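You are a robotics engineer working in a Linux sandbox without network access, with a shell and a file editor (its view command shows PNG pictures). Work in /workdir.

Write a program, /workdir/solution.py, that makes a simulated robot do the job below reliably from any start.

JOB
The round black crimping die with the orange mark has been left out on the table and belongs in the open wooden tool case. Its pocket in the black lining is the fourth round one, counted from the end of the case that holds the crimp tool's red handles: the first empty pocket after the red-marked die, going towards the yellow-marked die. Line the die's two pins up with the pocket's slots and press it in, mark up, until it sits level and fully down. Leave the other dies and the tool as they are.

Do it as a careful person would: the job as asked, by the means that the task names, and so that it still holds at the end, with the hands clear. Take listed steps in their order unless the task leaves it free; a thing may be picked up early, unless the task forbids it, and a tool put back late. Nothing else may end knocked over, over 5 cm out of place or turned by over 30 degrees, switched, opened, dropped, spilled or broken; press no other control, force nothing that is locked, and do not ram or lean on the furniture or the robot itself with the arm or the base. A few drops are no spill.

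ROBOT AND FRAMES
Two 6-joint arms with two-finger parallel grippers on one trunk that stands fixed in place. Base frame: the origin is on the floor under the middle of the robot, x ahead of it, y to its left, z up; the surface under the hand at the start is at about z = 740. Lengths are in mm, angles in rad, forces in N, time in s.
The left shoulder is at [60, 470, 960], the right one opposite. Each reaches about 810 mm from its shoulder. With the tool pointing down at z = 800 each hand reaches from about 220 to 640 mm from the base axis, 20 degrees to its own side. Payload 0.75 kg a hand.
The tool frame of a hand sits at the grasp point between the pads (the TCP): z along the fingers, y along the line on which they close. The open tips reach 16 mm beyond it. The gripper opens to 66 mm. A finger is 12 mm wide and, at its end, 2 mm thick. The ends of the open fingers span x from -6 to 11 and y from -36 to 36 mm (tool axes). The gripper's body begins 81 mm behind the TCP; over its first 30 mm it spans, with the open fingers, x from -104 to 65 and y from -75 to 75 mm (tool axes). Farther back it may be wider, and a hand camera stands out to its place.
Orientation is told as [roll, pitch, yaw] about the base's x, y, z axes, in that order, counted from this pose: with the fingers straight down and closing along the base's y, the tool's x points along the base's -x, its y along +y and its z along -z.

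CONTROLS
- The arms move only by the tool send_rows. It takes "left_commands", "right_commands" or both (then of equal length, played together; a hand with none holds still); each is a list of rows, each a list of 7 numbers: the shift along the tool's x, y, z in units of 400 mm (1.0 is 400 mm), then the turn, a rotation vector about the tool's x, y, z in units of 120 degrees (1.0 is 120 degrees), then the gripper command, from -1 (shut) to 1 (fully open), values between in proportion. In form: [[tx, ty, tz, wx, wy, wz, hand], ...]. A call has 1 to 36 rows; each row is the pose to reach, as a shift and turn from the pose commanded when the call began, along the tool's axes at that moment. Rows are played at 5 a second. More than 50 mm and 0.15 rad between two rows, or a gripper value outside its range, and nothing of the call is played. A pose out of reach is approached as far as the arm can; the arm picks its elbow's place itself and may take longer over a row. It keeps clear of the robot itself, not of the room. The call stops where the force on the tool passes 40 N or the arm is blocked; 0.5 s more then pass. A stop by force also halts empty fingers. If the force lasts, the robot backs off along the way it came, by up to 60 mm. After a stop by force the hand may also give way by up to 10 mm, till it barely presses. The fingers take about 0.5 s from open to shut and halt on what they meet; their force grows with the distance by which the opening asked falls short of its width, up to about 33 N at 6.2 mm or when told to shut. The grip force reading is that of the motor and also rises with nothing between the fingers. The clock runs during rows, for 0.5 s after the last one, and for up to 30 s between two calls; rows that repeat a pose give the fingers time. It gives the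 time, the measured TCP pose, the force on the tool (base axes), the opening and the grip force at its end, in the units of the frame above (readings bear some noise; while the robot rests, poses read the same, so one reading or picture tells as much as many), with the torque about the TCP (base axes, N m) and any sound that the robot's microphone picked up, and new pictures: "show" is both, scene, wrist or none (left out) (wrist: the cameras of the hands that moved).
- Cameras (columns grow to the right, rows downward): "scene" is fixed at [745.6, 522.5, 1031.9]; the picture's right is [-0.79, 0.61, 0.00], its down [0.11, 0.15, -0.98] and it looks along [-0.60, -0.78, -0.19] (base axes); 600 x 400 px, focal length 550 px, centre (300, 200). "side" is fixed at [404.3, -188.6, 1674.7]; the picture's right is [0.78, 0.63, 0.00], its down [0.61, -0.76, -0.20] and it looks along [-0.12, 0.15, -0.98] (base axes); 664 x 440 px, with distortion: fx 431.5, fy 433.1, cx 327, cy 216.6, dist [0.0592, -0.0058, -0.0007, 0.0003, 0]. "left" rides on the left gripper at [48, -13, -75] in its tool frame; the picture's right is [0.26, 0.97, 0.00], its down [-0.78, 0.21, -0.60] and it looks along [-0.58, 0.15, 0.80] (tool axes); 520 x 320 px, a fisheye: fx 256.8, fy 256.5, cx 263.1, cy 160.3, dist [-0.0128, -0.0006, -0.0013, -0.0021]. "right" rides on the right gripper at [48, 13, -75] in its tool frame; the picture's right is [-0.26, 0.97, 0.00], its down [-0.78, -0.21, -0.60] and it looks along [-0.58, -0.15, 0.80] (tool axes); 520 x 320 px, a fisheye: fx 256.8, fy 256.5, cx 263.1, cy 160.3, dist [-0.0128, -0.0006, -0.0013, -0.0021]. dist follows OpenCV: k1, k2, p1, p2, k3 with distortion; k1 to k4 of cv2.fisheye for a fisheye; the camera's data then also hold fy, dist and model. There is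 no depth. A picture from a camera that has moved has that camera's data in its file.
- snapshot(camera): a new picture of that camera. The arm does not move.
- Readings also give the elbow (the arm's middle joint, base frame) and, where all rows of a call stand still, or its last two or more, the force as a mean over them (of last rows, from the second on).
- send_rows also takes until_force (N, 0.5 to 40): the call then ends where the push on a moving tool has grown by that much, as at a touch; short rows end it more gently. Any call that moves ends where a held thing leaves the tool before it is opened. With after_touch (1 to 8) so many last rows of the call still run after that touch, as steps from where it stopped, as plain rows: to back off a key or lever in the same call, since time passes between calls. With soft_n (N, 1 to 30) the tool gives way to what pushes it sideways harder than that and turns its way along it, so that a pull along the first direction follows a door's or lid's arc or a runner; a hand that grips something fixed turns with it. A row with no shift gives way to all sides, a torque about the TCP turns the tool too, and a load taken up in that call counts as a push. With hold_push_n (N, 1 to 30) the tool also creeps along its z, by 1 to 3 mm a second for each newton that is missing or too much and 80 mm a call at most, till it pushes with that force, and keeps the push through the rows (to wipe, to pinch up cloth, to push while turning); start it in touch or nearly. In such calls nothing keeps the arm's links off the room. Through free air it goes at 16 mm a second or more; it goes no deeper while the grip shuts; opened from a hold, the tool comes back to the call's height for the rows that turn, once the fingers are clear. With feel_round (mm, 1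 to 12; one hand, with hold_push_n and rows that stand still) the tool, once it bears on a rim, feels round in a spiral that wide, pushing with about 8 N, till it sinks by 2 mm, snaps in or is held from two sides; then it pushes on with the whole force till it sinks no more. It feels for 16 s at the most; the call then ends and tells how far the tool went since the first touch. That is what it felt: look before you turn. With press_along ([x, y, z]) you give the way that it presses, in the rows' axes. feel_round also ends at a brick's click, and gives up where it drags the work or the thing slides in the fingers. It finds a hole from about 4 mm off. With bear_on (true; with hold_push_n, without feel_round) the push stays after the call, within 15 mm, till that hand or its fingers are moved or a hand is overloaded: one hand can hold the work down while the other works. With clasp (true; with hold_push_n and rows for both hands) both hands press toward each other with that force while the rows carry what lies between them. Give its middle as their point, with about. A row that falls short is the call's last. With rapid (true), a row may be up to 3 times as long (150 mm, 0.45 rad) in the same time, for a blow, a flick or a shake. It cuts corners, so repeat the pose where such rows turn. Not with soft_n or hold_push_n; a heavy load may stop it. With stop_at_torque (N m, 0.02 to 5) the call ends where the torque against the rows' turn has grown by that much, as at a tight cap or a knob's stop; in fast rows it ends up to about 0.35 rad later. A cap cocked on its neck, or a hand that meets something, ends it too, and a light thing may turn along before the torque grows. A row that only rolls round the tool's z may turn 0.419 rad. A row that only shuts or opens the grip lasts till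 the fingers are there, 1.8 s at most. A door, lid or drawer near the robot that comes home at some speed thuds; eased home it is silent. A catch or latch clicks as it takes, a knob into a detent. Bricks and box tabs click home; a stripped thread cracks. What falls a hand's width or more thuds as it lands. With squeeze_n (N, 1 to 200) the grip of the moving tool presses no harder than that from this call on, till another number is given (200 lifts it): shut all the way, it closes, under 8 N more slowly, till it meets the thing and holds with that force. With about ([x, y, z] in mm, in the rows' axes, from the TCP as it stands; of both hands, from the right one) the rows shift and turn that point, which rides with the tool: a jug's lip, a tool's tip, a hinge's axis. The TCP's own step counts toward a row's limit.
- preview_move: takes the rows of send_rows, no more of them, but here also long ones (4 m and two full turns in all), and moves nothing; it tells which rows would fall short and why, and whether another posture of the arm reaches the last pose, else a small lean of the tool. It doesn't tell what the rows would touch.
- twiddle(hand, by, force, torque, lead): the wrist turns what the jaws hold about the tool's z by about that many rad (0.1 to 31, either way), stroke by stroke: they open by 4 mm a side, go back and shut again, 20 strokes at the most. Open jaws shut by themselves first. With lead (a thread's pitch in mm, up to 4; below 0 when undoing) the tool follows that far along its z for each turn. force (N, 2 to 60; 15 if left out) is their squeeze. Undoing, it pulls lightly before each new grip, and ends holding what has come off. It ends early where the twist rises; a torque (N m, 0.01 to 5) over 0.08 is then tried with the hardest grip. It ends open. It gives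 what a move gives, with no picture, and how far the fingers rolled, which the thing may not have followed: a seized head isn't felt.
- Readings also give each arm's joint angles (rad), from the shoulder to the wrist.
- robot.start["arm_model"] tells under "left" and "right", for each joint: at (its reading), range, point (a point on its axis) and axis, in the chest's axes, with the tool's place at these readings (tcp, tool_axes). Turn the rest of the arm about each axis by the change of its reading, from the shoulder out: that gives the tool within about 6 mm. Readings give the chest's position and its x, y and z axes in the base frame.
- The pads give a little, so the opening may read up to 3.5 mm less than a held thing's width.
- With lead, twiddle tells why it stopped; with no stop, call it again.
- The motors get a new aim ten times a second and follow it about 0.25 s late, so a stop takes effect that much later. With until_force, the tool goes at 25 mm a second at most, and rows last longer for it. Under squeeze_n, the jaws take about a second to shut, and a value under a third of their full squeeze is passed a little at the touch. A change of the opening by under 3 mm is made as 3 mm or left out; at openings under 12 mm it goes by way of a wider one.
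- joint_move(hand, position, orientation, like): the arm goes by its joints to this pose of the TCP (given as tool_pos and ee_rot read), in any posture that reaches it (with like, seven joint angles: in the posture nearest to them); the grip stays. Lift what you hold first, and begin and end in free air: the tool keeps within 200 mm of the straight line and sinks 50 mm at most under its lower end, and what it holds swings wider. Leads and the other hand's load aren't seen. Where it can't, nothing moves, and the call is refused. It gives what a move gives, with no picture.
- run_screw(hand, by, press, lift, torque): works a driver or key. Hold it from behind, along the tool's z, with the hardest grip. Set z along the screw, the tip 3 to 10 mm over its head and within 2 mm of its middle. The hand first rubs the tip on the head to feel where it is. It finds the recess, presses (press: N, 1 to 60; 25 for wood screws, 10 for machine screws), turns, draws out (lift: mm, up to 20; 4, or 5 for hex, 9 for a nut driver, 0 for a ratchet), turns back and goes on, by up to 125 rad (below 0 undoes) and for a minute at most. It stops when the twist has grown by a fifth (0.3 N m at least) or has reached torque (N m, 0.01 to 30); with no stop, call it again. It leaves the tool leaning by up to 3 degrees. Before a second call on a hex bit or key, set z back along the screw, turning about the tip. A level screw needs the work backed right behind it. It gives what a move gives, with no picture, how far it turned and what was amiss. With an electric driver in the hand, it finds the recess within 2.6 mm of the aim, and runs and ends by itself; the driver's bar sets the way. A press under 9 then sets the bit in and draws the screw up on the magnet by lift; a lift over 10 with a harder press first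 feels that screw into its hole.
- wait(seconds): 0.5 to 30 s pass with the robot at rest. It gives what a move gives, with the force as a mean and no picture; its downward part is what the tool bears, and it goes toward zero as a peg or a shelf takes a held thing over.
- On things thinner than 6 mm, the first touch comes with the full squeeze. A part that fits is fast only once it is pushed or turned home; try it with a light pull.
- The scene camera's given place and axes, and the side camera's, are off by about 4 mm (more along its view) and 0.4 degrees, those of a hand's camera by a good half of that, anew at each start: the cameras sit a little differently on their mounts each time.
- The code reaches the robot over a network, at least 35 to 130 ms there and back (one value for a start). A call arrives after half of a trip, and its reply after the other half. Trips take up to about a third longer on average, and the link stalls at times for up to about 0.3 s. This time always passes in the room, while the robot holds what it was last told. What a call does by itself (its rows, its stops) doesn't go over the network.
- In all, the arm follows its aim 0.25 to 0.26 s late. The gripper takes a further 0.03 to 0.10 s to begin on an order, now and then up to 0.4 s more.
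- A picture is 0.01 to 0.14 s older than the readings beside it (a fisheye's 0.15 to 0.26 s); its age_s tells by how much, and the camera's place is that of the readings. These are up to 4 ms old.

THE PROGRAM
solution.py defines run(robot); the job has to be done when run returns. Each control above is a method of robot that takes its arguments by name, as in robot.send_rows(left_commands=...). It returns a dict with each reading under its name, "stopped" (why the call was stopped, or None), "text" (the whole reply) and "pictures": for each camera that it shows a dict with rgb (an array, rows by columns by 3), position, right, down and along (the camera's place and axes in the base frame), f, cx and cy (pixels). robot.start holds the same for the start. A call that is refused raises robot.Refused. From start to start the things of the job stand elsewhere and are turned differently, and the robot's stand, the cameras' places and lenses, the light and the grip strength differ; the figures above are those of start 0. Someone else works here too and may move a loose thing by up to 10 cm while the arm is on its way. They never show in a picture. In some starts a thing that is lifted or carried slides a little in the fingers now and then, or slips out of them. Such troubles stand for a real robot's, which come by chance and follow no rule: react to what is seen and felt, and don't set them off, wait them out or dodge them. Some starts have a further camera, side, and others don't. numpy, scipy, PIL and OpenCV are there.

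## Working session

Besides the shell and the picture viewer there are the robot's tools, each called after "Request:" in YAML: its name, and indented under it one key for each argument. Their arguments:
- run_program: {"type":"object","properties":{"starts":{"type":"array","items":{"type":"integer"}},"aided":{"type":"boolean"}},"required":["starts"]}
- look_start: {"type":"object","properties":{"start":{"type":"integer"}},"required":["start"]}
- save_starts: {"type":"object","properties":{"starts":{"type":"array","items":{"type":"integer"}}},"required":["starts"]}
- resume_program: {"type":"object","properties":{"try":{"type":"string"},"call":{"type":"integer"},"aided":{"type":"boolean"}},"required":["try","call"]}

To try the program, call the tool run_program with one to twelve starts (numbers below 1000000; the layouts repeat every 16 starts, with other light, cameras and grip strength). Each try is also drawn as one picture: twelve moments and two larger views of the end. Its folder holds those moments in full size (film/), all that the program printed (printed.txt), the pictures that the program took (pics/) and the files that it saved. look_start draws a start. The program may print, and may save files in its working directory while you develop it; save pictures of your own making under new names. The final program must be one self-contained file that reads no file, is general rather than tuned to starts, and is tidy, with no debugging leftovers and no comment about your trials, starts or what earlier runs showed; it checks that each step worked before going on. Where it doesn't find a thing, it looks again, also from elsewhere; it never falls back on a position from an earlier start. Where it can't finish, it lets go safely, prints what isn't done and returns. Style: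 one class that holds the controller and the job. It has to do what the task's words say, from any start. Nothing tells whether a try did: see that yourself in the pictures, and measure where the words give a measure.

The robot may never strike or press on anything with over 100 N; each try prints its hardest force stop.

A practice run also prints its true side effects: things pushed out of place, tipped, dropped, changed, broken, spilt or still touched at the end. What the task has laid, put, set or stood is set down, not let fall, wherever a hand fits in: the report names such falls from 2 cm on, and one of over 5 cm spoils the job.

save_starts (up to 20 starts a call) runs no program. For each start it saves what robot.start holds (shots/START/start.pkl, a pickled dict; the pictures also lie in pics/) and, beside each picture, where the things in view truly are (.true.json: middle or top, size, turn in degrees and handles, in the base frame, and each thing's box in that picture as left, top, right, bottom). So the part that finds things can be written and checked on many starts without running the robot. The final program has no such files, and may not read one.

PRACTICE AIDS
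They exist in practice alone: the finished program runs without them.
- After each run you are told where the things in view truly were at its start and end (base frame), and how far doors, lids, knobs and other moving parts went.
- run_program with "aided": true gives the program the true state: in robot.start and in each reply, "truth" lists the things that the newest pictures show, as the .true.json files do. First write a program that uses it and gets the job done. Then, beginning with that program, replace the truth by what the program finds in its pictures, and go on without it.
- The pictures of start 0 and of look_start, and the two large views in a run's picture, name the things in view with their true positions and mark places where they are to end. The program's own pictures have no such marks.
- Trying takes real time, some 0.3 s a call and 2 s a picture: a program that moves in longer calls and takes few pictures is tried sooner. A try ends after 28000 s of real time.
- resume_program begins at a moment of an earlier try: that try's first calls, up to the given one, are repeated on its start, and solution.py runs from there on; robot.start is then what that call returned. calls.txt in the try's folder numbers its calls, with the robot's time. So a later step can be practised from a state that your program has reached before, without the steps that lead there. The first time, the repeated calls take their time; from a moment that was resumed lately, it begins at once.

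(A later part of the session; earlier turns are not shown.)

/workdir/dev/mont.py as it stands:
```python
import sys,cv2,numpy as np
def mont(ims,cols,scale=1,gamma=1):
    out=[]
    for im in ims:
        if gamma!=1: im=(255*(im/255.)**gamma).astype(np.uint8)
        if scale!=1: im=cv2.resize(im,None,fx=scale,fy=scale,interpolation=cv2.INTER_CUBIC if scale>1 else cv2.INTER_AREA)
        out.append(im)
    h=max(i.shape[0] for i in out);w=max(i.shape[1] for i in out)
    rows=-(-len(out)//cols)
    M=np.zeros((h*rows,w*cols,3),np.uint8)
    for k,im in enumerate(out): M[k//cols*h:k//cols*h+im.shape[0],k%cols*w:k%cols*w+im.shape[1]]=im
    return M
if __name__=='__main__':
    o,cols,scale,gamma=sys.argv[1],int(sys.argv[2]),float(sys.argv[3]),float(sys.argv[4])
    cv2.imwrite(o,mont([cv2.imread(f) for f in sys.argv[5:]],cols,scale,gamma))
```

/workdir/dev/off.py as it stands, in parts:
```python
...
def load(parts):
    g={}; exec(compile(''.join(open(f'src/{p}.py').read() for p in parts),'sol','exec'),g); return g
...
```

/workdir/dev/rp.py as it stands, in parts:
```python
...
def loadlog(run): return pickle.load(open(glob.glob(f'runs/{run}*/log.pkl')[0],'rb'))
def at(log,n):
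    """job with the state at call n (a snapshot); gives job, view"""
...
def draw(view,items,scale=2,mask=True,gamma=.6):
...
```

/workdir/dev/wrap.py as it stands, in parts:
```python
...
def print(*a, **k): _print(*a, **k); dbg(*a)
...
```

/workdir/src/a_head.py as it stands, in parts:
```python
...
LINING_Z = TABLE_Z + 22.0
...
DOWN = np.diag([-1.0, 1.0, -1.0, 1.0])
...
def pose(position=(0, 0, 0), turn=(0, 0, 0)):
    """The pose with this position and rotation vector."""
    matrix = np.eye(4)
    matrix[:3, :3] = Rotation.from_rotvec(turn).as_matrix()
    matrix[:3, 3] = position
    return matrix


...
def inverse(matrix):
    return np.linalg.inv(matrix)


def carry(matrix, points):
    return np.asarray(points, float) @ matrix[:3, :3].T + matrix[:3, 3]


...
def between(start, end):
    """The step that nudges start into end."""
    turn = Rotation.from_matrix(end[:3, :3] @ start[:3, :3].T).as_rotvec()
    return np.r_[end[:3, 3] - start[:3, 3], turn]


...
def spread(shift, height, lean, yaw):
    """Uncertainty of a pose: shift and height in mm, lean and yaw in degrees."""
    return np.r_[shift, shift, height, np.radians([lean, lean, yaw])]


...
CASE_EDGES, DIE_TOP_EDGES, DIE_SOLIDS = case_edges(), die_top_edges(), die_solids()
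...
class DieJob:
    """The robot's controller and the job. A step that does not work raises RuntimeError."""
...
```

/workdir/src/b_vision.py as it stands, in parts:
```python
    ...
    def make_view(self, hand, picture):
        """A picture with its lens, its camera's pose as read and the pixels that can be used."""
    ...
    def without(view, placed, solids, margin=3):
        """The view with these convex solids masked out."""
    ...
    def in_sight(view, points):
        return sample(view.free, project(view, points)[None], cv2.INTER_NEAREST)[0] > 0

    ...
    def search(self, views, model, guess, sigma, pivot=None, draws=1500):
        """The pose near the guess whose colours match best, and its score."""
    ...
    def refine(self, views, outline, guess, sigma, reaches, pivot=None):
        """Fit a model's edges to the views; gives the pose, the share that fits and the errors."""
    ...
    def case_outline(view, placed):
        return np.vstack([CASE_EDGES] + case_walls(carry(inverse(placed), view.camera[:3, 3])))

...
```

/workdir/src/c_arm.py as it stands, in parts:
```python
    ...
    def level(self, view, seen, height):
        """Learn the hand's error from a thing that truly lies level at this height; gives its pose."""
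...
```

```bash
cd /workdir && sed -n 800,1171p solution.py
```

```text
        self.set_grip(hand, MAX_OPENING)

    def see_case(self, hand, sigma=spread(5, 5, 2, 2)):
        """Look, fix the case's pose as this hand sees it, and give the view in the case frame."""
        view = masked = self.look(hand)
        if hand in self.held:
            masked = self.without(view, view.tool @ self.held[hand], DIE_SOLIDS)
        elif self.die is not None:
            masked = self.without(view, self.case[hand] @ self.die, DIE_SOLIDS)
        fit = self.fit_case(masked, self.case[hand], sigma)
        if fit is None:
            self.case_known = False
            raise RuntimeError('the case is not seen where it was')
        self.case[hand] = self.level(view, fit.pose, LINING_Z)
        view.tool = inverse(self.case[hand]) @ view.tool
        view.camera = view.tool @ self.mount[hand]
        return view

    def find_case(self):
        """Find the case from above with the left hand, and set both cameras right."""
        self.park('right')
        self.case_colours = CASE_PATCHES
        for place in (None, (340, 100), (380, 200), (400, 20)):
            if place:
                self.travel('left', flat(*place, TABLE_Z + 280) @ DOWN, TABLE_Z + 280)
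            view = self.look('left')
            guesses = self.sweep(view, CASE_PATCHES, np.array([450, 100, LINING_Z]), 260, 13,
                                 np.radians(np.arange(-40, 41, 8)), 3)
            fit = guesses and self.fit_case(view, guesses[0], spread(10, 10, 3, 4))
            if fit:
                break
        else:
            raise RuntimeError('the case is not to be seen')
        self.case['left'] = self.level(view, fit.pose, LINING_Z)
        # The dark fingers stand out against the white sheet in the lid, and against the table.
        for y in (-40, -10, -70):
            if 'left' not in self.calibrated:
                self.hover('left', 0, y, 140, lean=0.5)
                self.calibrate(self.look('left'))
        self.hover('left', -15, -40, 190)
        self.learn_case(self.see_case('left', spread(8, 8, 3, 3)))
        self.case['right'] = self.case['left']
        for y in (-330, -370, -300):
            if 'right' not in self.calibrated:
                self.hover('right', 40, y, 70)
                self.calibrate(self.look('right'))
        self.hover('right', STRIP_X - 10, -110, 70, yaw=0.8)
        self.see_case('right', spread(14, 10, 3, 4))
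        self.case_known = True

    def find_die_on_table(self, x, y):
        """The die's pose, if the right hand sees it on the table from over this place."""
        self.hover('right', x, y, 150)
        view = self.look('right')
        middle = np.r_[view.tool[:2, 3], TABLE_Z]
        for guess in self.sweep(view, DIE_ON_TABLE_PATCHES, middle, 210, 6, ALL_ROUND, 2):
            fit = self.fit_die_on_table(view, guess, spread(5, 8, 2, 15))
            if fit is not None and fit.share > 0.55:
                return inverse(self.case['right']) @ flat(*fit.pose[:2, 3], TABLE_Z, heading(fit.pose))
        return None

    def find_die_in_case(self, x, y):
        """The die's pose, measured from two sides, if it is seen in the case from over this place."""
        hand, yaw = ('left', 0.0) if y > -135 else ('right', 0.8)
        self.hover(hand, x, y, 60, yaw)
        view = self.see_case(hand, spread(8, 8, 3, 3))
        for guess in self.sweep(view, DIE_PATCHES, np.r_[view.tool[:2, 3], 0], 90, 3, ALL_ROUND, 2):
            fit = self.fit_die_top([view], guess, spread(3, 4, 5, 15))
            if fit is not None:
                break
        else:
            return None
        self.die, views = fit.pose, []
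        for shift in (-22, 38):
            self.hover(hand, *carry(flat(*self.die[:3, 3], yaw), (-5, shift, 0))[:2], 40, yaw)
            views.append(self.see_case(hand))
        fit = self.fit_die_top(views, self.die, spread(3, 4, 6, 6))
        if fit is None:
            return None
        if abs(fit.pose[2, 3]) < 1.2 and tilt(fit.pose) < np.radians(4):
            return flat(*fit.pose[:2, 3], 0, heading(fit.pose))
        return fit.pose

    def find_die(self):
        """Look for the die, beginning nearest to where it should be, and note its pose in the case frame."""
        places = TABLE_LOOKOUTS + CASE_LOOKOUTS
        if self.die is not None:
            places.sort(key=lambda place: np.hypot(*(place - self.die[:2, 3])))
            if self.die[1, 3] > CASE_END:
                places.insert(0, self.die[:2, 3])
        for x, y in places:
            try:
                die = self.find_die_in_case(x, y) if y > CASE_END else self.find_die_on_table(x, y)
            except RuntimeError as trouble:
                if not self.case_known:
                    raise
                print('Looking from elsewhere: %s.' % trouble)
                continue
            if die is not None:
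                self.die = die
                return
        raise RuntimeError('the die is not to be seen')

    def see_die(self, hand):
        """Look again at the die where it lies; gives its pose as this hand sees it."""
        if self.die[1, 3] > CASE_END:
            fit = self.fit_die_top([self.see_case(hand)], self.die, spread(3, 0.05, 0.05, 4))
            die = fit and self.case[hand] @ fit.pose
        else:
            view = self.look(hand)
            fit = self.fit_die_on_table(view, self.case[hand] @ self.die, spread(5, 5, 2, 4))
            die = fit and self.level(view, fit.pose, TABLE_Z)
        if fit is None:
            raise RuntimeError('the die is not seen where it was')
        self.die = inverse(self.case[hand]) @ die
        return die

    def see_held(self, hand, sigma=spread(4, 4, 2, 2)):
        """The held die's pose in the case frame, allowing for its sliding in the fingers."""
        view = self.see_case(hand, sigma)
        own = SimpleNamespace(**{**vars(view), 'camera': self.mount[hand]})
        fit = self.fit_die_top([own], self.held[hand], np.r_[3, 0.5, 3, np.radians([0.7, 6, 0.7])])
        if fit is not None:
            self.held[hand] = fit.pose
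        return view.tool @ self.held[hand]

    # ---- planning (in the case frame)

    def can_work(self, hand, tool, spare):
        return is_clear(tool, 0.8 * spare) and self.posture(hand, self.case[hand] @ tool, spare) is not None

    def can_take(self, hand, die, grip, spare):
        return (abs(heading(die @ grip @ DOWN)) < 2.9 and clears_wall(die @ grip, approach_width(grip))
                and self.can_work(hand, die @ grip, spare))

    def can_carry(self, hand, die, grip, spot, spare):
        """Whether the hand can take the die with this grip and bring it to the spot."""
        way = [place @ grip for place in [die] + route(die, spot) + [spot]]
        return self.can_take(hand, die, grip, spare) and all(
            abs(heading(start @ DOWN) - heading(end @ DOWN)) < 3
            and all(self.can_work(hand, nudged(start, share * between(start, end)), spare)
                    for share in (0.25, 0.5, 0.75, 1))
            for start, end in zip(way, way[1:]))

    def final_move(self, die, spare):
        """The left hand's least leaning way to take the die from here to the pocket, or None."""
        for lean in np.radians(np.arange(0, 33, 2)):
            grip = grasp(np.pi, lean, max(5.5, 2 - die[2, 3]))
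            if all(self.stretch('left', self.case['left'] @ place @ grip) > spare for place in (die, GOAL)):
                move = SimpleNamespace(hand='left', side=None, grip=grip, spot=GOAL, cost=2 * lean ** 2)
                return move if self.can_take('left', die, grip, spare) else None
        return None

    def grips(self, hand, sides):
        """Grips with their costs: upright, with the fingers level and across the flats is best."""
        height = max(4, 2 - self.die[2, 3]) if self.die[1, 3] > CASE_END else 4
        for side, lean in product(sides, np.radians(np.arange(0, 52, 3))):
            grip = grasp(np.radians(side), lean, height)
            cost = lean ** 2 + 2 * abs((self.die @ grip)[2, 1]) + 0.3 * (side % 180 != 0) + 0.1 * (side % 45 != 0)
            cost += 0.15 * self.failures[hand, side] ** 2
            yield SimpleNamespace(hand=hand, side=side, lean=lean, grip=grip, cost=cost)

    def relay_moves(self, hand, spare):
        """Ways, best first, to set the die on the strip such that the left hand can go on with it."""
        moves, grips, case = [], list(self.grips(hand, SQUARE_SIDES)), self.case[hand]
        for y, yaw in product(STRIP_YS, np.radians([*range(40, 141, 10), *range(220, 321, 20)])):
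            final = self.final_move(flat(STRIP_X, y, 0, yaw), spare)
            if final is None:
                continue
            cost = final.cost + 0.0005 * y + 0.05 * np.cos(yaw) ** 2 + 0.1 * (y == STRIP_YS[0])
            # At the end of its reach the hand may set the die down on an edge, tipped a little.
            for tip in (0, 0.1, 0.2):
                spot = inverse(case) @ self.tipped(hand, case @ flat(STRIP_X, y, 0, yaw), tip)
                spot = raised(spot, -clearance(spot))
                moves += [SimpleNamespace(**{**vars(move), 'spot': spot, 'cost': move.cost + cost + tip})
                          for move in grips if self.stretch(hand, case @ spot @ move.grip) > spare]
        return sorted(moves, key=lambda move: move.cost)

    def table_move(self, relays, spare):
        """A way to set the die down nearer on the table, if possible turned to suit one of these moves."""
        places, suited = [flat(50, y, TABLE) for y in (-330, -400)], []
        for relay in relays[:40]:
            suited += [spot for spot in (turned(place, heading(relay.spot) + turn)
                                         for turn in (-0.4, 0, -0.8, 0.4) for place in places)
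                       if self.can_carry('right', spot, relay.grip, relay.spot, spare)]
            if len(suited) > 2:
                break
        moves = [move for move in sorted(self.grips('right', ANY_SIDES), key=lambda move: move.cost)
                 if self.can_take('right', self.die, move.grip, spare)]
        for spots in (suited, [turned(places[1], heading(self.die) + turn) for turn in (0, 0.5, -0.5)]):
            for move, spot in product(moves[:25], spots):
                if self.can_carry('right', self.die, move.grip, spot, spare):
                    move.spot = spot
                    return move
        return None

    def best_relay(self, hand, relays, spare):
        """The first of these moves that the hand can make from where the die lies, or None."""
        usable = {(move.side, move.lean) for move in self.grips(hand, SQUARE_SIDES)
                  if self.can_take(hand, self.die, move.grip, spare)}
        moves = [move for move in relays if (move.side, move.lean) in usable][:150]
        return next((move for move in moves if self.can_carry(hand, self.die, move.grip, move.spot, spare)), None)

    def plan(self):
        """The hand, grip and goal of the die's next move."""
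        in_case = self.die[1, 3] > CASE_END
        for spare in (SPARE, SPARE / 2):
            move = self.final_move(self.die, spare) if in_case and self.failures['left', None] < 3 else None
            if move:
                return move
            relays = {hand: self.relay_moves(hand, spare) for hand in (OTHER if in_case else ['right'])}
            moves = list(filter(None, (self.best_relay(hand, relays[hand], spare) for hand in relays)))
            if all(self.failures[move.hand, move.side] > 2 for move in moves):
                moves += filter(None, [self.table_move(relays['right'], spare)])
            if moves:
                return min(moves, key=lambda move: move.cost)
        raise RuntimeError('neither hand finds a way to take the die')

    # ---- handling

    def take(self, hand, grip):
        """Close the fingers on the die, steering by the hand's camera."""
        above = raised(self.case[hand] @ self.die @ grip, 30) @ pose((0, 0, -30))
        above = self.leaned(hand, above, 15)
        self.park(OTHER[hand])
        self.travel(hand, above, max(above[2, 3], LINING_Z + 55))
        self.set_grip(hand, approach_width(grip))
        die = self.see_die(hand)
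        for height in (17, 0):
            # The slack grows, since a finger may have come down on something beside the die.
            for slack in (0, 0, 0.7, 1.4, 2.0, 2.4):
                self.settle(hand, raised(die @ grip, height), 6, 2.0, 2)
                die = self.see_die(hand)
                miss = np.abs(carry(inverse(die) @ raised(self.tool(hand), -height), TIP) - carry(grip, TIP))
                if max(miss[:2]) < 2.5 + slack / 2 and miss[2] < (4.0 if height else 1.8) + slack:
                    break
            else:
                raise RuntimeError('the %s fingers do not get round the die' % hand)
        self.set_grip(hand, 0)
        if not fits_hold(self.opening(hand), grip):
            raise RuntimeError('the %s fingers have not closed on the die' % hand)
        self.taken_at = self.tool(hand)
        self.held[hand] = squared_up(inverse(self.taken_at) @ die, grip)

    def holding_at(self, hand, die):
        """The tool's pose that puts the held die at this pose of the case frame."""
        return self.leaned(hand, self.case[hand] @ die @ inverse(self.held[hand]), SPARE / 2)

    def bring(self, hand, die, pace, within):
        self.settle(hand, self.holding_at(hand, die), pace, within)

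    def lower(self, hand, die):
        self.move(hand, self.holding_at(hand, die), 2.5, free=False)

    def release(self, hand, gap):
        self.die = inverse(self.case[hand]) @ self.tool(hand) @ self.held[hand]
        self.set_grip(hand, min(grip_width(inverse(self.held.pop(hand))) + gap, MAX_OPENING))
        self.settle(hand, raised(self.tool(hand), 30), 6, 6.0)

    def set_down(self, hand, spot):
        """Put the held die down on the table or on the lining."""
        if spot[1, 3] < CASE_END:
            self.lower(hand, raised(spot, -3))
            return self.release(hand, 10)
        self.see_held(hand, spread(8, 6, 2, 3))
        for _ in range(4):
            self.bring(hand, raised(spot, 8), 5, 2.0)
            if np.hypot(*between(self.see_held(hand), spot)[:2]) < 3:
                break
        for depth in (1, 3, 6, 10):
            self.lower(hand, raised(spot, -depth))
            if clearance(self.see_held(hand)) < 1.2:
                return self.release(hand, 10)
        raise RuntimeError('the die does not come down on the lining')

    def insert(self):
        """Line the held die up and lower it into the pocket, as far as the fingers allow."""
        self.see_held('left')
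        for _ in range(3):
            for _ in range(4):
                self.bring('left', raised(GOAL, 3), 3, 1.0)
                if np.hypot(*self.see_held('left')[:2, 3]) < 1.0:
                    break
            # Resting lightly on the rim, the die can still be slid towards the middle.
            for depth in (4, 5, 6, 6, 7):
                self.lower('left', raised(GOAL, -depth))
                if self.see_held('left')[2, 3] < (-3.5 if depth < 6 else -2.6):
                    self.presses = 0
                    return self.release('left', 6)
        raise RuntimeError('the die does not enter the pocket')

    def press(self):
        """Press on the middle of the die with the shut fingertips, harder each time."""
        top = flat(*self.die[:2, 3], self.die[2, 3] + DIE_HEIGHT)
        self.hover('left', *top[:2, 3], 30)
        self.set_grip('left', 0)
        for height in (12, 4):
            self.settle('left', self.leaned('left', self.case['left'] @ top @ grasp(0, 0, height)), 4, 1.5)
            self.see_case('left')
        self.move('left', self.leaned('left', self.case['left'] @ top @ grasp(0, 0, -1)), 2.5, free=False)
        # The push comes from the shoulder alone, so that the wrist does not make the tips skid.
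        self.presses += 1
        angles = self.angles('left')
        down = -np.sign(self.forward(self.arms['left'], angles)[1][2, 1]) * np.eye(6)[1]
        self.follow('left', [angles + down * 0.035 * self.presses * k for k in (0.25, 0.5, 0.75, 1, 1, 1)], False)
        self.see_case('left')
        self.settle('left', raised(self.tool('left'), 30), 5, 6.0)

    def let_go(self, hand):
        """Put a held die back where it was taken, and lift the open hand clear."""
        held = self.held.pop(hand, None)
        try:
            if held is not None and self.opening(hand) > DIE_WIDTH - 8:
                die = self.tool(hand) @ held
                self.travel(hand, self.taken_at, self.tool(hand)[2, 3] + LINING_Z + 22 - die[2, 3], 12)
            elif held is not None:
                self.die = inverse(self.case[hand]) @ self.tool(hand) @ held
        except self.troubles as trouble:
            print('While putting the die back, %s.' % trouble)
        try:
            if self.opening(hand) > DIE_WIDTH - 8:
                self.set_grip(hand, min(max(self.opening(hand) + 9, self.arms[hand].grip), MAX_OPENING))
            self.park(hand)
            self.set_grip(hand, MAX_OPENING)
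        except self.troubles as trouble:
            print('While drawing back, %s.' % trouble)

    # ---- the job

    def advance(self):
        """Do the step that the die's place calls for; gives whether there is no more to do."""
        if not self.case_known:
            self.find_case()
        self.find_die()
        offset = between(GOAL, self.die)
        if np.hypot(*offset[:2]) < 3.5 and abs(offset[5]) < 0.2 and offset[2] < -2.5:
            self.seated = self.presses > 0 and offset[2] < 0.3 - POCKET_DEPTH and tilt(self.die) < np.radians(6)
            if not self.seated and self.presses < 3:
                self.press()
                return False
            # A die that sticks is taken out again, if enough of it stands out to be gripped.
            if offset[2] < 4 - DIE_HEIGHT:
                return True
        move = self.plan()
        self.failures[move.hand, move.side] += 1
        self.take(move.hand, move.grip)
        for number, place in enumerate(route(self.die, move.spot)):
            self.bring(move.hand, place, 12 if number else 5, 5.0)
        if move.spot is GOAL:
            self.insert()
        else:
            self.set_down(move.hand, move.spot)
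        self.failures.clear()
        return False

    def do(self):
        for _ in range(20):
            try:
                if self.advance():
                    break
            except self.troubles as trouble:
                print('Starting the step again: %s.' % trouble)
                self.let_go('left')
                self.let_go('right')
        self.let_go('left')
        self.let_go('right')
        print('The die sits level and fully down in its pocket.' if self.seated
              else 'Not done: the die is not pressed home in its pocket.')


def run(robot):
    DieJob(robot).do()
```

```bash
cd /workdir && cat runs/026_start2014/printed.txt; cat runs/026_start2014/calls.txt | head -120; ls runs/026_start2014 runs/026_start2014/pics | head -150
```

```text
Starting the step again: the case is not seen where it was.
Starting the step again: the case is not seen where it was.
The die sits level and fully down in its pocket.
1 1.8 s send_rows
2 2.0 s snapshot
3 4.7 s send_rows
4 5.9 s send_rows
5 6.0 s snapshot
6 7.8 s send_rows
7 7.9 s snapshot
8 12.2 s send_rows
9 15.6 s send_rows
10 16.9 s send_rows
11 17.1 s snapshot
12 20.0 s send_rows
13 20.1 s snapshot
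14 24.2 s send_rows
15 24.4 s snapshot
16 26.9 s send_rows
17 27.0 s snapshot
18 31.1 s send_rows
19 32.8 s send_rows
20 33.1 s snapshot
21 35.7 s send_rows
22 35.8 s snapshot
23 37.4 s send_rows
24 37.5 s snapshot
25 39.3 s send_rows
26 41.1 s send_rows
27 45.9 s send_rows
28 49.1 s send_rows
29 50.7 s send_rows
30 55.5 s send_rows
31 55.7 s snapshot
32 58.5 s send_rows
33 59.8 s send_rows
34 59.9 s snapshot
35 63.4 s send_rows
36 63.6 s snapshot
37 67.1 s send_rows
38 71.8 s send_rows
39 74.8 s send_rows
40 76.5 s send_rows
41 78.7 s send_rows
42 81.5 s send_rows
43 84.8 s send_rows
44 86.1 s send_rows
45 87.7 s send_rows
46 87.9 s snapshot
47 92.4 s send_rows
48 93.6 s send_rows
49 93.8 s snapshot
50 98.0 s send_rows
51 99.2 s send_rows
52 103.3 s send_rows
53 104.5 s send_rows
54 104.9 s snapshot
55 108.6 s send_rows
56 108.7 s snapshot
57 112.8 s send_rows
58 114.4 s send_rows
59 114.5 s snapshot
60 116.9 s send_rows
61 117.1 s snapshot
62 118.6 s send_rows
63 118.8 s snapshot
64 120.6 s send_rows
65 122.4 s send_rows
66 127.1 s send_rows
67 130.1 s send_rows
68 131.8 s send_rows
69 136.2 s send_rows
70 136.4 s snapshot
71 139.3 s send_rows
72 140.6 s send_rows
73 140.7 s snapshot
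74 144.3 s send_rows
75 144.4 s snapshot
76 147.8 s send_rows
77 152.5 s send_rows
78 155.5 s send_rows
79 157.2 s send_rows
80 159.3 s send_rows
81 162.2 s send_rows
82 165.4 s send_rows
83 166.7 s send_rows
84 169.2 s send_rows
85 169.4 s snapshot
86 172.8 s send_rows
87 172.9 s snapshot
88 175.6 s send_rows
89 175.7 s snapshot
90 180.1 s send_rows
91 181.4 s send_rows
92 185.4 s send_rows
93 186.7 s send_rows
94 186.8 s snapshot
95 190.5 s send_rows
96 191.8 s send_rows
97 191.9 s snapshot
98 195.8 s send_rows
99 197.5 s send_rows
100 197.7 s snapshot
101 200.2 s send_rows
102 201.3 s send_rows
103 201.4 s snapshot
104 203.0 s send_rows
105 203.2 s snapshot
106 205.0 s send_rows
107 206.8 s send_rows
108 211.5 s send_rows
109 214.6 s send_rows
110 216.2 s send_rows
111 221.1 s send_rows
112 222.4 s send_rows
113 222.5 s snapshot
114 225.5 s send_rows
115 226.6 s send_rows
116 226.7 s snapshot
117 229.9 s send_rows
118 230.1 s snapshot
119 233.2 s send_rows
120 233.3 s snapshot
runs/026_start2014:
calls.txt
film
film.png
pics
printed.txt
solution.py

runs/026_start2014/pics:
000_left.json
000_left.png
000_right.json
000_right.png
000_scene.json
000_scene.png
000_side.json
000_side.png
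002_left.json
002_left.png
006_left.json
006_left.png
008_left.json
008_left.png
013_right.json
013_right.png
016_right.json
016_right.png
018_right.json
018_right.png
021_right.json
021_right.png
025_right.json
025_right.png
027_right.json
027_right.png
029_right.json
029_right.png
039_right.json
039_right.png
042_right.json
042_right.png
045_right.json
045_right.png
058_left.json
058_left.png
062_left.json
062_left.png
069_right.json
069_right.png
071_right.json
071_right.png
075_right.json
075_right.png
077_right.json
077_right.png
079_right.json
079_right.png
089_right.json
089_right.png
092_right.json
092_right.png
095_right.json
095_right.png
107_left.json
107_left.png
110_left.json
110_left.png
112_left.json
112_left.png
118_right.json
118_right.png
121_right.json
121_right.png
125_right.json
125_right.png
128_right.json
128_right.png
130_right.json
130_right.png
140_right.json
140_right.png
143_right.json
143_right.png
145_right.json
145_right.png
148_right.json
148_right.png
158_left.json
158_left.png
160_left.json
160_left.png
162_left.json
162_left.png
167_left.json
167_left.png
169_left.json
169_left.png
172_left.json
172_left.png
178_left.json
178_left.png
182_left.json
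182_left.png
185_left.json
185_left.png
187_left.json
187_left.png
189_left.json
189_left.png
191_left.json
191_left.png
193_left.json
193_left.png
200_left.json
200_left.png
202_left.json
202_left.png
204_left.json
204_left.png
208_left.json
208_left.png
210_left.json
210_left.png
214_left.json
214_left.png
219_left.json
219_left.png
221_left.json
221_left.png
223_left.json
223_left.png
```

```bash
cd /workdir && python3 -c "
import cv2, numpy as np
n=['016','039','042','045','089','092','095','140','143']
ims=[cv2.imread('runs/026_start2014/pics/%s_right.png'%k) for k in n]
for im,k in zip(ims,n): cv2.putText(im,k,(5,20),0,0.7,(0,0,255),2)
rows=[np.hstack(ims[i:i+3]) for i in (0,3,6)]
cv2.imwrite('dev/m2014.png',np.vstack(rows))
"; cat dev/rp.py | head -80; ls dev
```

```text
import sys,pickle,time,json,glob,os; sys.path.insert(0,'dev')
import numpy as np,cv2
from mont import mont
np.set_printoptions(suppress=True,linewidth=200,precision=2)
G={}; exec(compile(''.join(open(f'src/{p}.py').read() for p in ['a_head','b_vision','c_arm','d_job']),'sol','exec'),G)
globals().update({k:v for k,v in G.items() if not k.startswith('__')})
def desc(T): return '%s rpy %s'%(T[:3,3],Rotation.from_matrix(T[:3,:3]).as_euler('xyz',degrees=True))
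G['desc']=desc
DieJob.say=lambda self,*a: print(*a)
def loadlog(run): return pickle.load(open(glob.glob(f'runs/{run}*/log.pkl')[0],'rb'))
def at(log,n):
    """job with the state at call n (a snapshot); gives job, view"""
    j=DieJob(SimpleNamespace(start=log[0][1],Refused=KeyboardInterrupt))
    for k in range(n+1):
        if 'left_tool_pos' in log[k][1]: j.reading=log[k][1]
    st=log[n][2]
    if st:
        j.case=st['case']; j.mount=st['mount']
        for h in j.arms:
            j.arms[h].error=st['error'][h]; j.arms[h].aim=st['aim'][h]; j.arms[h].sag=st['sag'][h]
        for k,v in st.get('more',{}).items(): setattr(j,k,v)
    j.calibrated={'left','right'}
    pics=log[n][1].get('pictures') or {}
    v=[j.make_view(h,pics[h]) for h in ('left','right') if h in pics]
    return j,(v[0] if v else None)
def true(log,n,name='orange marked die'):
    for k in range(n,-1,-1):
        for t in log[k][1].get('truth') or []:
            if t['name']==name: return t
def draw(view,items,scale=2,mask=True,gamma=.6):
    im=(255*(view.rgb/255)**gamma).astype(np.uint8)[...,::-1].copy()
    if mask: im[view.free==0,0]=160
    im=cv2.resize(im,None,fx=scale,fy=scale,interpolation=cv2.INTER_CUBIC)
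    for T,E,col in items:
        for u in (project(view,carry(T,np.asarray(E,float)[:,:3]))+.5)*scale-.5:
            if abs(u).max()<5000: cv2.circle(im,tuple(int(round(x)) for x in u),1,col,-1)
    return im
a1.py
a2.py
a3.py
a4.py
b1.py
b2.py
b3.py
b3x.py
b4.py
b5.py
b6.py
ba.pkl
ba.py
ba2.pkl
ba2.py
ba3.pkl
ba3.py
band.pkl
band.py
band2.py
base.py
bias.py
cam.py
case.pkl
casefit.py
d_job_draft.py
diefit.py
diefit2.py
drop.sh
e1.py
e2.py
e2r.py
e5.py
edges.py
final_v2.py
fingerfit.py
k.py
kin.py
m2014.png
mkres.py
mont.py
off.py
p10.py
plan.py
plan2.py
rp.py
src_008
src_010
src_016
t1.py
tr.py
tr2.py
v1.py
v2.py
v3.py
v4.py
views.pkl
views.py
why.py
wrap.py
```

View /workdir/dev/m2014.png

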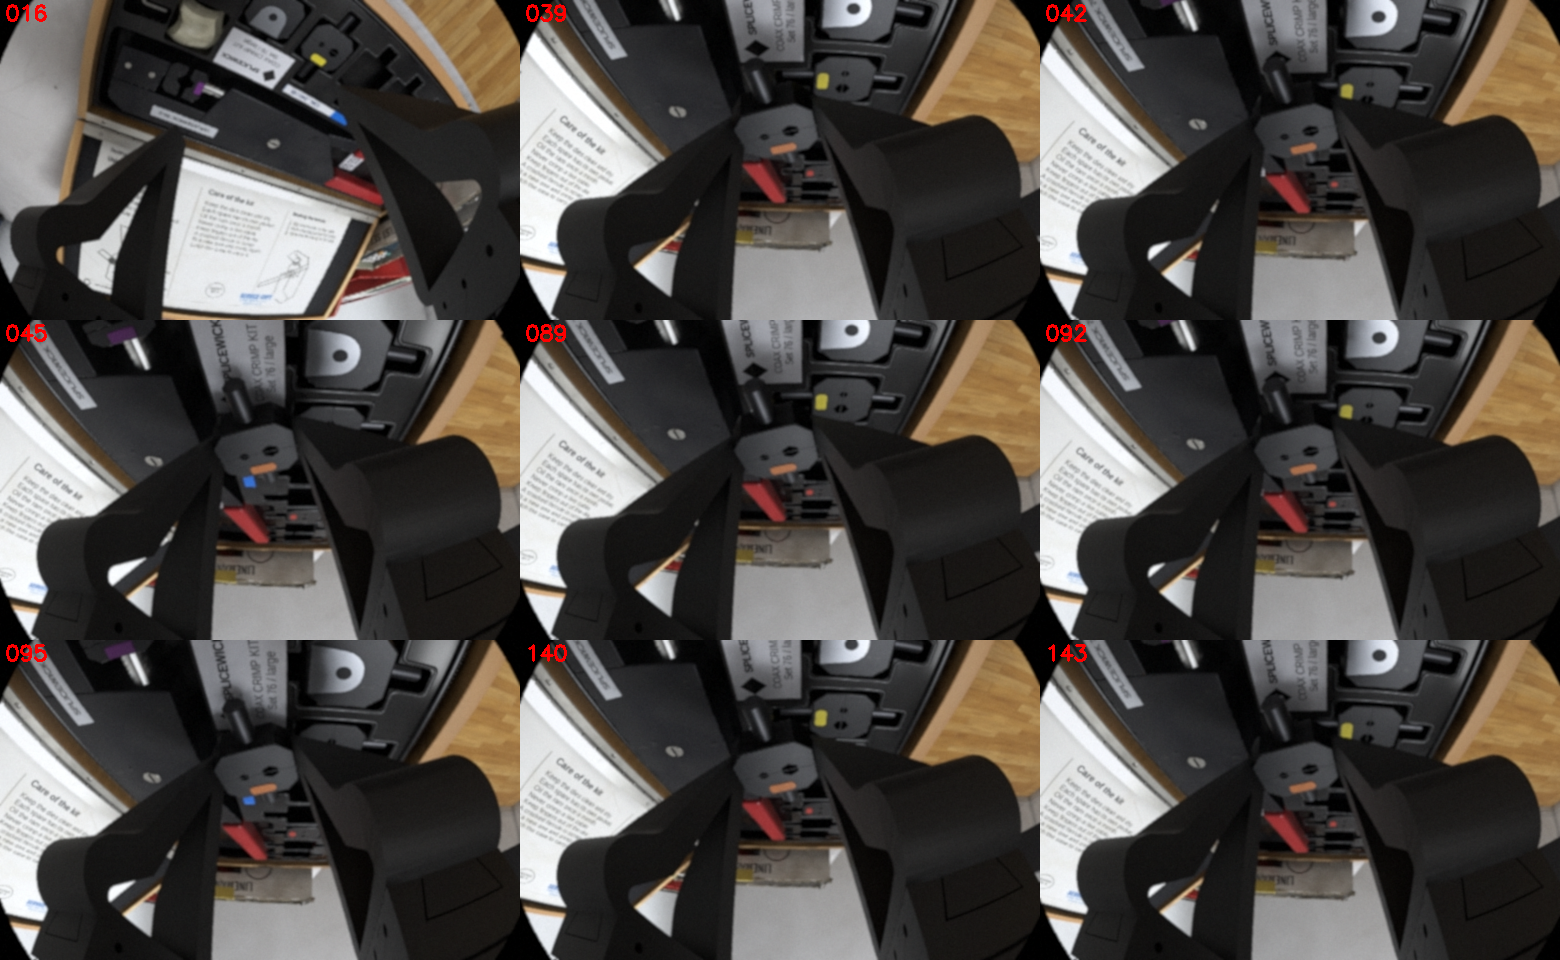

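```bash
cd /workdir && python3 -c "
import json, numpy as np
np.set_printoptions(suppress=True,precision=3)
for k in ['016','039','042','045','089','092','095','140','143','145','148']:
    j=json.load(open('runs/026_start2014/pics/%s_right.json'%k))
    print(k, j['position'], j['along'], j['right'])
print(j.keys())
"; cat dev/wrap.py; cat dev/mkres.py; cat mk.sh; cat dev/why.py
```

```text
016 [454.9, -72.4, 902.6] [0.6496, 0.4419, -0.6187] [-0.528, 0.8477, 0.0511]
039 [508.7, -83.1, 841.0] [0.0818, 0.9132, -0.3993] [-0.9964, 0.067, -0.051]
042 [508.5, -81.6, 836.4] [0.0965, 0.9009, -0.4231] [-0.9953, 0.0834, -0.0493]
045 [508.0, -82.5, 828.1] [0.095, 0.8964, -0.4329] [-0.9955, 0.0823, -0.0479]
089 [508.8, -84.5, 839.0] [0.0782, 0.9176, -0.3897] [-0.9969, 0.0701, -0.035]
092 [509.0, -81.7, 834.8] [0.0874, 0.9053, -0.4158] [-0.996, 0.0733, -0.0501]
095 [508.7, -81.7, 826.5] [0.0885, 0.905, -0.4162] [-0.9959, 0.0733, -0.0525]
140 [508.4, -82.5, 839.6] [0.0772, 0.9181, -0.3888] [-0.997, 0.0691, -0.0348]
143 [508.6, -80.0, 836.4] [0.0916, 0.901, -0.424] [-0.9955, 0.074, -0.058]
145 [508.2, -79.5, 830.5] [0.0917, 0.9024, -0.4213] [-0.9956, 0.0744, -0.0572]
148 [507.9, -81.2, 827.0] [0.0875, 0.9017, -0.4234] [-0.9959, 0.0708, -0.055]
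dict_keys(['position', 'right', 'down', 'along', 'f', 'cx', 'cy', 'fy', 'dist', 'model', 'age_s'])


import pickle, traceback, time
np.set_printoptions(suppress=True, linewidth=200, precision=1)
def desc(T): return '%s rpy %s' % (T[:3, 3], Rotation.from_matrix(T[:3, :3]).as_euler('xyz', degrees=True))
DBG = open('debug.txt', 'w'); _print = print
def dbg(*a): _print(*a, file=DBG, flush=True)
def print(*a, **k): _print(*a, **k); dbg(*a)
class Spy:
    def __init__(s, robot):
        s.r = robot; s.start = robot.start; s.Refused = robot.Refused; s.log = [('start', robot.start, None)]; s.job = None; s.lastT = None; s.n = 0
    def __getattr__(s, name):
        def call(**kw):
            rep = getattr(s.r, name)(**kw); s.n += 1
            j = s.job
            s.log.append((name, dict(rep), dict(kw=kw, more=dict(held=dict(j.held), die=j.die, case_colours=j.case_colours), case=dict(j.case), mount=dict(j.mount), error={h: a.error.copy() for h, a in j.arms.items()}, aim={h: a.aim.copy() for h, a in j.arms.items()}, sag={h: a.sag.copy() for h, a in j.arms.items()})))
            if rep.get('stopped'): print('   STOP', s.n, rep['stopped'], '|', rep['text'][:0])
            for l in rep['text'].split('\n'):
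                if 'sound' in l or 'hear' in l: print('   SOUND', s.n, l)
            for t in rep.get('truth') or []:
                if t['name'] == 'orange marked die':
                    k = (t['centre'], t['yaw'], t['tilt'], t['foot_top_z'])
                    if k != s.lastT: dbg('   TRUE', s.n, *k)
                    s.lastT = k
            return rep
        return call
def run(robot):
    spy = Spy(robot)
    DieJob.say = lambda self, *a: dbg(spy.n, *a)
    try:
        job = DieJob(spy); spy.job = job
        job.do()
    except Exception:
        traceback.print_exc(limit=-3, file=__import__('sys').stdout)
    finally:
        pickle.dump(spy.log, open('log.pkl', 'wb'))
# usage: mkres.py RUN N body.py  -> solution.py that restores the job's state after call N and runs body
exec(open('dev/rp.py').read())
import base64,zlib
log=loadlog(sys.argv[1]); n=int(sys.argv[2])
j,_=at(log,n+1); st=log[0][1]
start={k:v for k,v in st.items() if k not in('pictures','truth')}
start['pictures']={h:{k:v for k,v in st['pictures'][h].items() if k!='rgb'} for h in OTHER}
for k in range(n+1):
    if 'left_tool_pos' in log[k][1]: reading={a:b for a,b in log[k][1].items() if a not in('pictures','truth')}
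grips={h:66. for h in OTHER}
for k in range(1,n+1):
    for h in OTHER:
        if h+'_commands' in log[k][2]['kw']: grips[h]=(log[k][2]['kw'][h+'_commands'][-1][6]+1)*33
S=dict(start=start,reading=reading,case=j.case,mount=j.mount,held=j.held,die=j.die,case_colours=j.case_colours,
       arms={h:dict(aim=a.aim,sag=a.sag,error=a.error,grip=grips[h]) for h,a in j.arms.items()})
blob=base64.b64encode(zlib.compress(pickle.dumps(S))).decode()
src=''.join(open(f'src/{p}.py').read() for p in ['a_head','b_vision','c_arm','d_job'])+open('dev/wrap.py').read()
src=src.replace('''        job = DieJob(spy); spy.job = job
        job.do()''','''        import base64, zlib
        S = pickle.loads(zlib.decompress(base64.b64decode(BLOB)))
        spy.start = S['start']; spy.log = [('start', S['start'], None)]; job = DieJob(spy); spy.job = job
        for k in ('reading', 'case', 'mount', 'held', 'die', 'case_colours'): setattr(job, k, S[k])
        for h in OTHER: vars(job.arms[h]).update(S['arms'][h])
        job.case_known = True; job.calibrated = {'left', 'right'}; job.taken_at = job.tool('left')
        body(job, spy)''')
open('solution.py','w').write(src+'\nBLOB = %r\n'%blob+open(sys.argv[3]).read())
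cd /workdir; cat src/a_head.py src/b_vision.py src/c_arm.py src/d_job.py $1 > solution.py; python3 -m py_compile solution.py; rm -rf __pycache__
exec(open('dev/rp.py').read())
np.set_printoptions(precision=0)
st=pickle.load(open(f'shots/10/start.pkl','rb'))
cx,cy,x,y,h=map(float,sys.argv[1:6])
j=DieJob(SimpleNamespace(start=st)); j.case={k:flat(cx,cy,762) for k in j.arms}
j.die=flat(x,y,TABLE,np.radians(h)); spare=14
for side in range(0,360,45):
    row=''
    for m in j.grips('right',[side]):
        t=j.die@m.grip
        c='s' if j.stretch('right',j.case['right']@t)<spare else 'c' if not is_clear(t,.8*spare) else 'w' if not clears_wall(t,approach_width(m.grip)) else 'p' if j.posture('right',j.case['right']@t,spare) is None else 'h' if abs(heading(t@DOWN))>=2.9 else '+'
        row+=c
    print(side,'yaw %.0f'%np.degrees(heading(t@DOWN)),row)
for sp in (28,14):
    R=j.relay_moves('right',sp); print(sp,len(R),[(m.side,round(np.degrees(m.lean)),round(np.degrees(heading(m.spot)))) for m in R[:5]])
    m=j.table_move(R,sp); print(m and (m.side,np.degrees(m.lean),desc(m.spot)))
```

```bash
cd /workdir && cat runs/027_start2014/printed.txt | head -120
```

```text
Starting the step again: the die is not seen where it was.
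The die sits level and fully down in its pocket.
```

```bash
cd /workdir && cat > dev/f14.py <<'EOF'
exec(open('dev/rp.py').read())
log=loadlog('027_start2014')
# a snapshot of the right hand with the die held
ns=[n for n,(name,rep,st) in enumerate(log) if name=='snapshot' and st and 'right' in st['more']['held']]
print(ns)
j,v=at(log,ns[1])
m0=DieJob(SimpleNamespace(start=log[0][1],Refused=KeyboardInterrupt)).mount['right']
def view_of(k):
    p=json.load(open(f'runs/026_start2014/pics/{k}_right.json'))
    p['rgb']=cv2.imread(f'runs/026_start2014/pics/{k}_right.png')[...,::-1]
    cam=pose(p['position']); cam[:3,:3]=Rotation.from_matrix(np.transpose([p['right'],p['down'],p['along']])).as_matrix()
    tool=cam@inverse(m0)
    j.reading=dict(j.reading); j.reading['right_tool_pos']=tool[:3,3]
    j.reading['right_ee_rot']=Rotation.from_matrix(tool[:3,:3]@DOWN[:3,:3].T).as_euler('xyz')
    return j.make_view('right',p)
ims=[]
for k in ['039','042','045','089','092','095','140','143','145','148']:
    view=view_of(k); masked=j.without(view,view.tool@j.held['right'],DIE_SOLIDS)
    guess=j.case['right']; sigma=spread(4,4,2,2)
    pivot = np.r_[view.tool[:2, 3], guess[2, 3]]
    pivot = carry(guess, np.clip(carry(inverse(guess), pivot), (0, -150, 0), (60, 80, 0)))
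    points, colours = j.case_colours
    shown = j.in_sight(masked, carry(guess, points))
    best=None
    for width in (1,1,2,3):
        rough, score = j.search([masked], (points[shown], colours[shown]), guess, width * sigma, pivot)
        fit = j.refine([masked], j.case_outline, rough, spread(5, 8, 4, 3), (6, 4, 3, 2, 1.5), pivot)
        print(k,width,shown.sum(),'score %.2f share %.2f count %d'%(score,fit.share,fit.count),between(guess,fit.pose)[:3],np.degrees(between(guess,fit.pose)[3:]))
        if best is None or fit.share>best.share: best=fit
    if k in('042','045','095','148'):
        ims.append(draw(masked,[(best.pose,j.case_outline(masked,best.pose),(0,255,0))]))
    if best.share>.62: j.case['right']=j.level(view,best.pose,LINING_Z)
cv2.imwrite('dev/m2014b.png',np.vstack([np.hstack(ims[:2]),np.hstack(ims[2:])]))
EOF
python3 dev/f14.py
```

```text
[47, 49, 51]
039 1 1201 score 0.57 share 0.61 count 193 [ 2.75  0.06 -0.31] [-0.3  -0.41 -0.52]
039 1 1201 score 0.57 share 0.60 count 190 [ 2.75  0.09 -0.37] [-0.31 -0.44 -0.53]
039 2 1201 score 0.57 share 0.60 count 190 [ 2.75  0.08 -0.34] [-0.31 -0.42 -0.52]
039 3 1201 score 0.57 share 0.57 count 183 [ 2.74  0.1  -0.34] [-0.29 -0.43 -0.52]
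042 1 1229 score 0.56 share 0.63 count 208 [ 2.13 -0.35 -0.26] [-0.24 -0.36 -0.41]
042 1 1229 score 0.56 share 0.61 count 202 [ 2.16 -0.38 -0.24] [-0.27 -0.34 -0.43]
042 2 1229 score 0.56 share 0.63 count 209 [ 2.15 -0.36 -0.29] [-0.27 -0.36 -0.42]
042 3 1229 score 0.56 share 0.61 count 204 [ 2.15 -0.4  -0.23] [-0.26 -0.34 -0.42]
045 1 1266 score 0.55 share 0.61 count 198 [ 0.07  0.19 -0.24] [ 0.02  0.02 -0.04]
045 1 1266 score 0.55 share 0.61 count 200 [ 0.06  0.21 -0.23] [ 0.04 -0.   -0.03]
045 2 1266 score 0.55 share 0.60 count 195 [ 0.07  0.2  -0.23] [ 0.02  0.02 -0.03]
045 3 1266 score 0.55 share 0.54 count 176 [ 0.06  0.23 -0.29] [ 0.02 -0.02 -0.03]
089 1 1199 score 0.57 share 0.63 count 202 [ 0.62  0.3  -0.69] [-0.12 -0.09 -0.22]
089 1 1199 score 0.57 share 0.63 count 202 [ 0.63  0.34 -0.73] [-0.11 -0.12 -0.21]
089 2 1199 score 0.57 share 0.62 count 201 [ 0.63  0.3  -0.7 ] [-0.13 -0.09 -0.21]
089 3 1199 score 0.57 share 0.61 count 196 [ 0.63  0.28 -0.69] [-0.13 -0.08 -0.22]
092 1 1230 score 0.56 share 0.58 count 193 [-0.49 -0.36  0.49] [0.06 0.07 0.2 ]
092 1 1230 score 0.56 share 0.58 count 193 [-0.46 -0.36  0.49] [0.06 0.06 0.18]
092 2 1230 score 0.56 share 0.57 count 189 [-0.43 -0.36  0.49] [0.07 0.05 0.16]
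092 3 1230 score 0.56 share 0.56 count 184 [-0.43 -0.34  0.47] [0.07 0.04 0.16]
095 1 1254 score 0.55 share 0.55 count 175 [-0.61 -0.24  0.64] [0.19 0.08 0.19]
095 1 1254 score 0.55 share 0.54 count 174 [-0.62 -0.27  0.66] [0.2  0.07 0.2 ]
095 2 1254 score 0.55 share 0.56 count 179 [-0.62 -0.25  0.64] [0.17 0.09 0.19]
095 3 1254 score 0.55 share 0.55 count 177 [-0.62 -0.28  0.64] [0.17 0.09 0.2 ]
140 1 1188 score 0.57 share 0.52 count 164 [-0.53 -0.32  0.41] [-0.03  0.08  0.15]
140 1 1188 score 0.57 share 0.55 count 173 [-0.49 -0.31  0.38] [-0.03  0.07  0.13]
140 2 1188 score 0.57 share 0.54 count 172 [-0.48 -0.31  0.4 ] [-0.02  0.07  0.13]
140 3 1188 score 0.57 share 0.53 count 169 [-0.44 -0.27  0.33] [-0.04  0.04  0.11]
143 1 1229 score 0.56 share 0.60 count 201 [-0.59  0.41  0.2 ] [ 0.   -0.21  0.23]
143 1 1229 score 0.56 share 0.60 count 202 [-0.58  0.44  0.18] [ 0.01 -0.24  0.23]
143 2 1229 score 0.56 share 0.60 count 202 [-0.59  0.44  0.19] [ 0.01 -0.22  0.23]
143 3 1229 score 0.56 share 0.60 count 199 [-0.6   0.44  0.18] [ 0.01 -0.22  0.24]
145 1 1236 score 0.56 share 0.58 count 192 [-0.58 -0.06  0.22] [0.09 0.09 0.11]
145 1 1236 score 0.56 share 0.58 count 193 [-0.56 -0.04  0.24] [0.13 0.05 0.1 ]
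145 2 1236 score 0.56 share 0.56 count 187 [-0.58 -0.1   0.26] [0.12 0.07 0.11]
145 3 1236 score 0.55 share 0.59 count 196 [-0.58 -0.06  0.19] [0.08 0.08 0.11]
148 1 1258 score 0.56 share 0.56 count 181 [-0.64 -0.57  0.29] [0.14 0.08 0.18]
148 1 1258 score 0.56 share 0.57 count 185 [-0.63 -0.51  0.25] [0.14 0.06 0.18]
148 2 1258 score 0.56 share 0.57 count 185 [-0.63 -0.53  0.25] [0.15 0.04 0.18]
148 3 1258 score 0.56 share 0.57 count 184 [-0.63 -0.52  0.24] [0.13 0.05 0.18]
```

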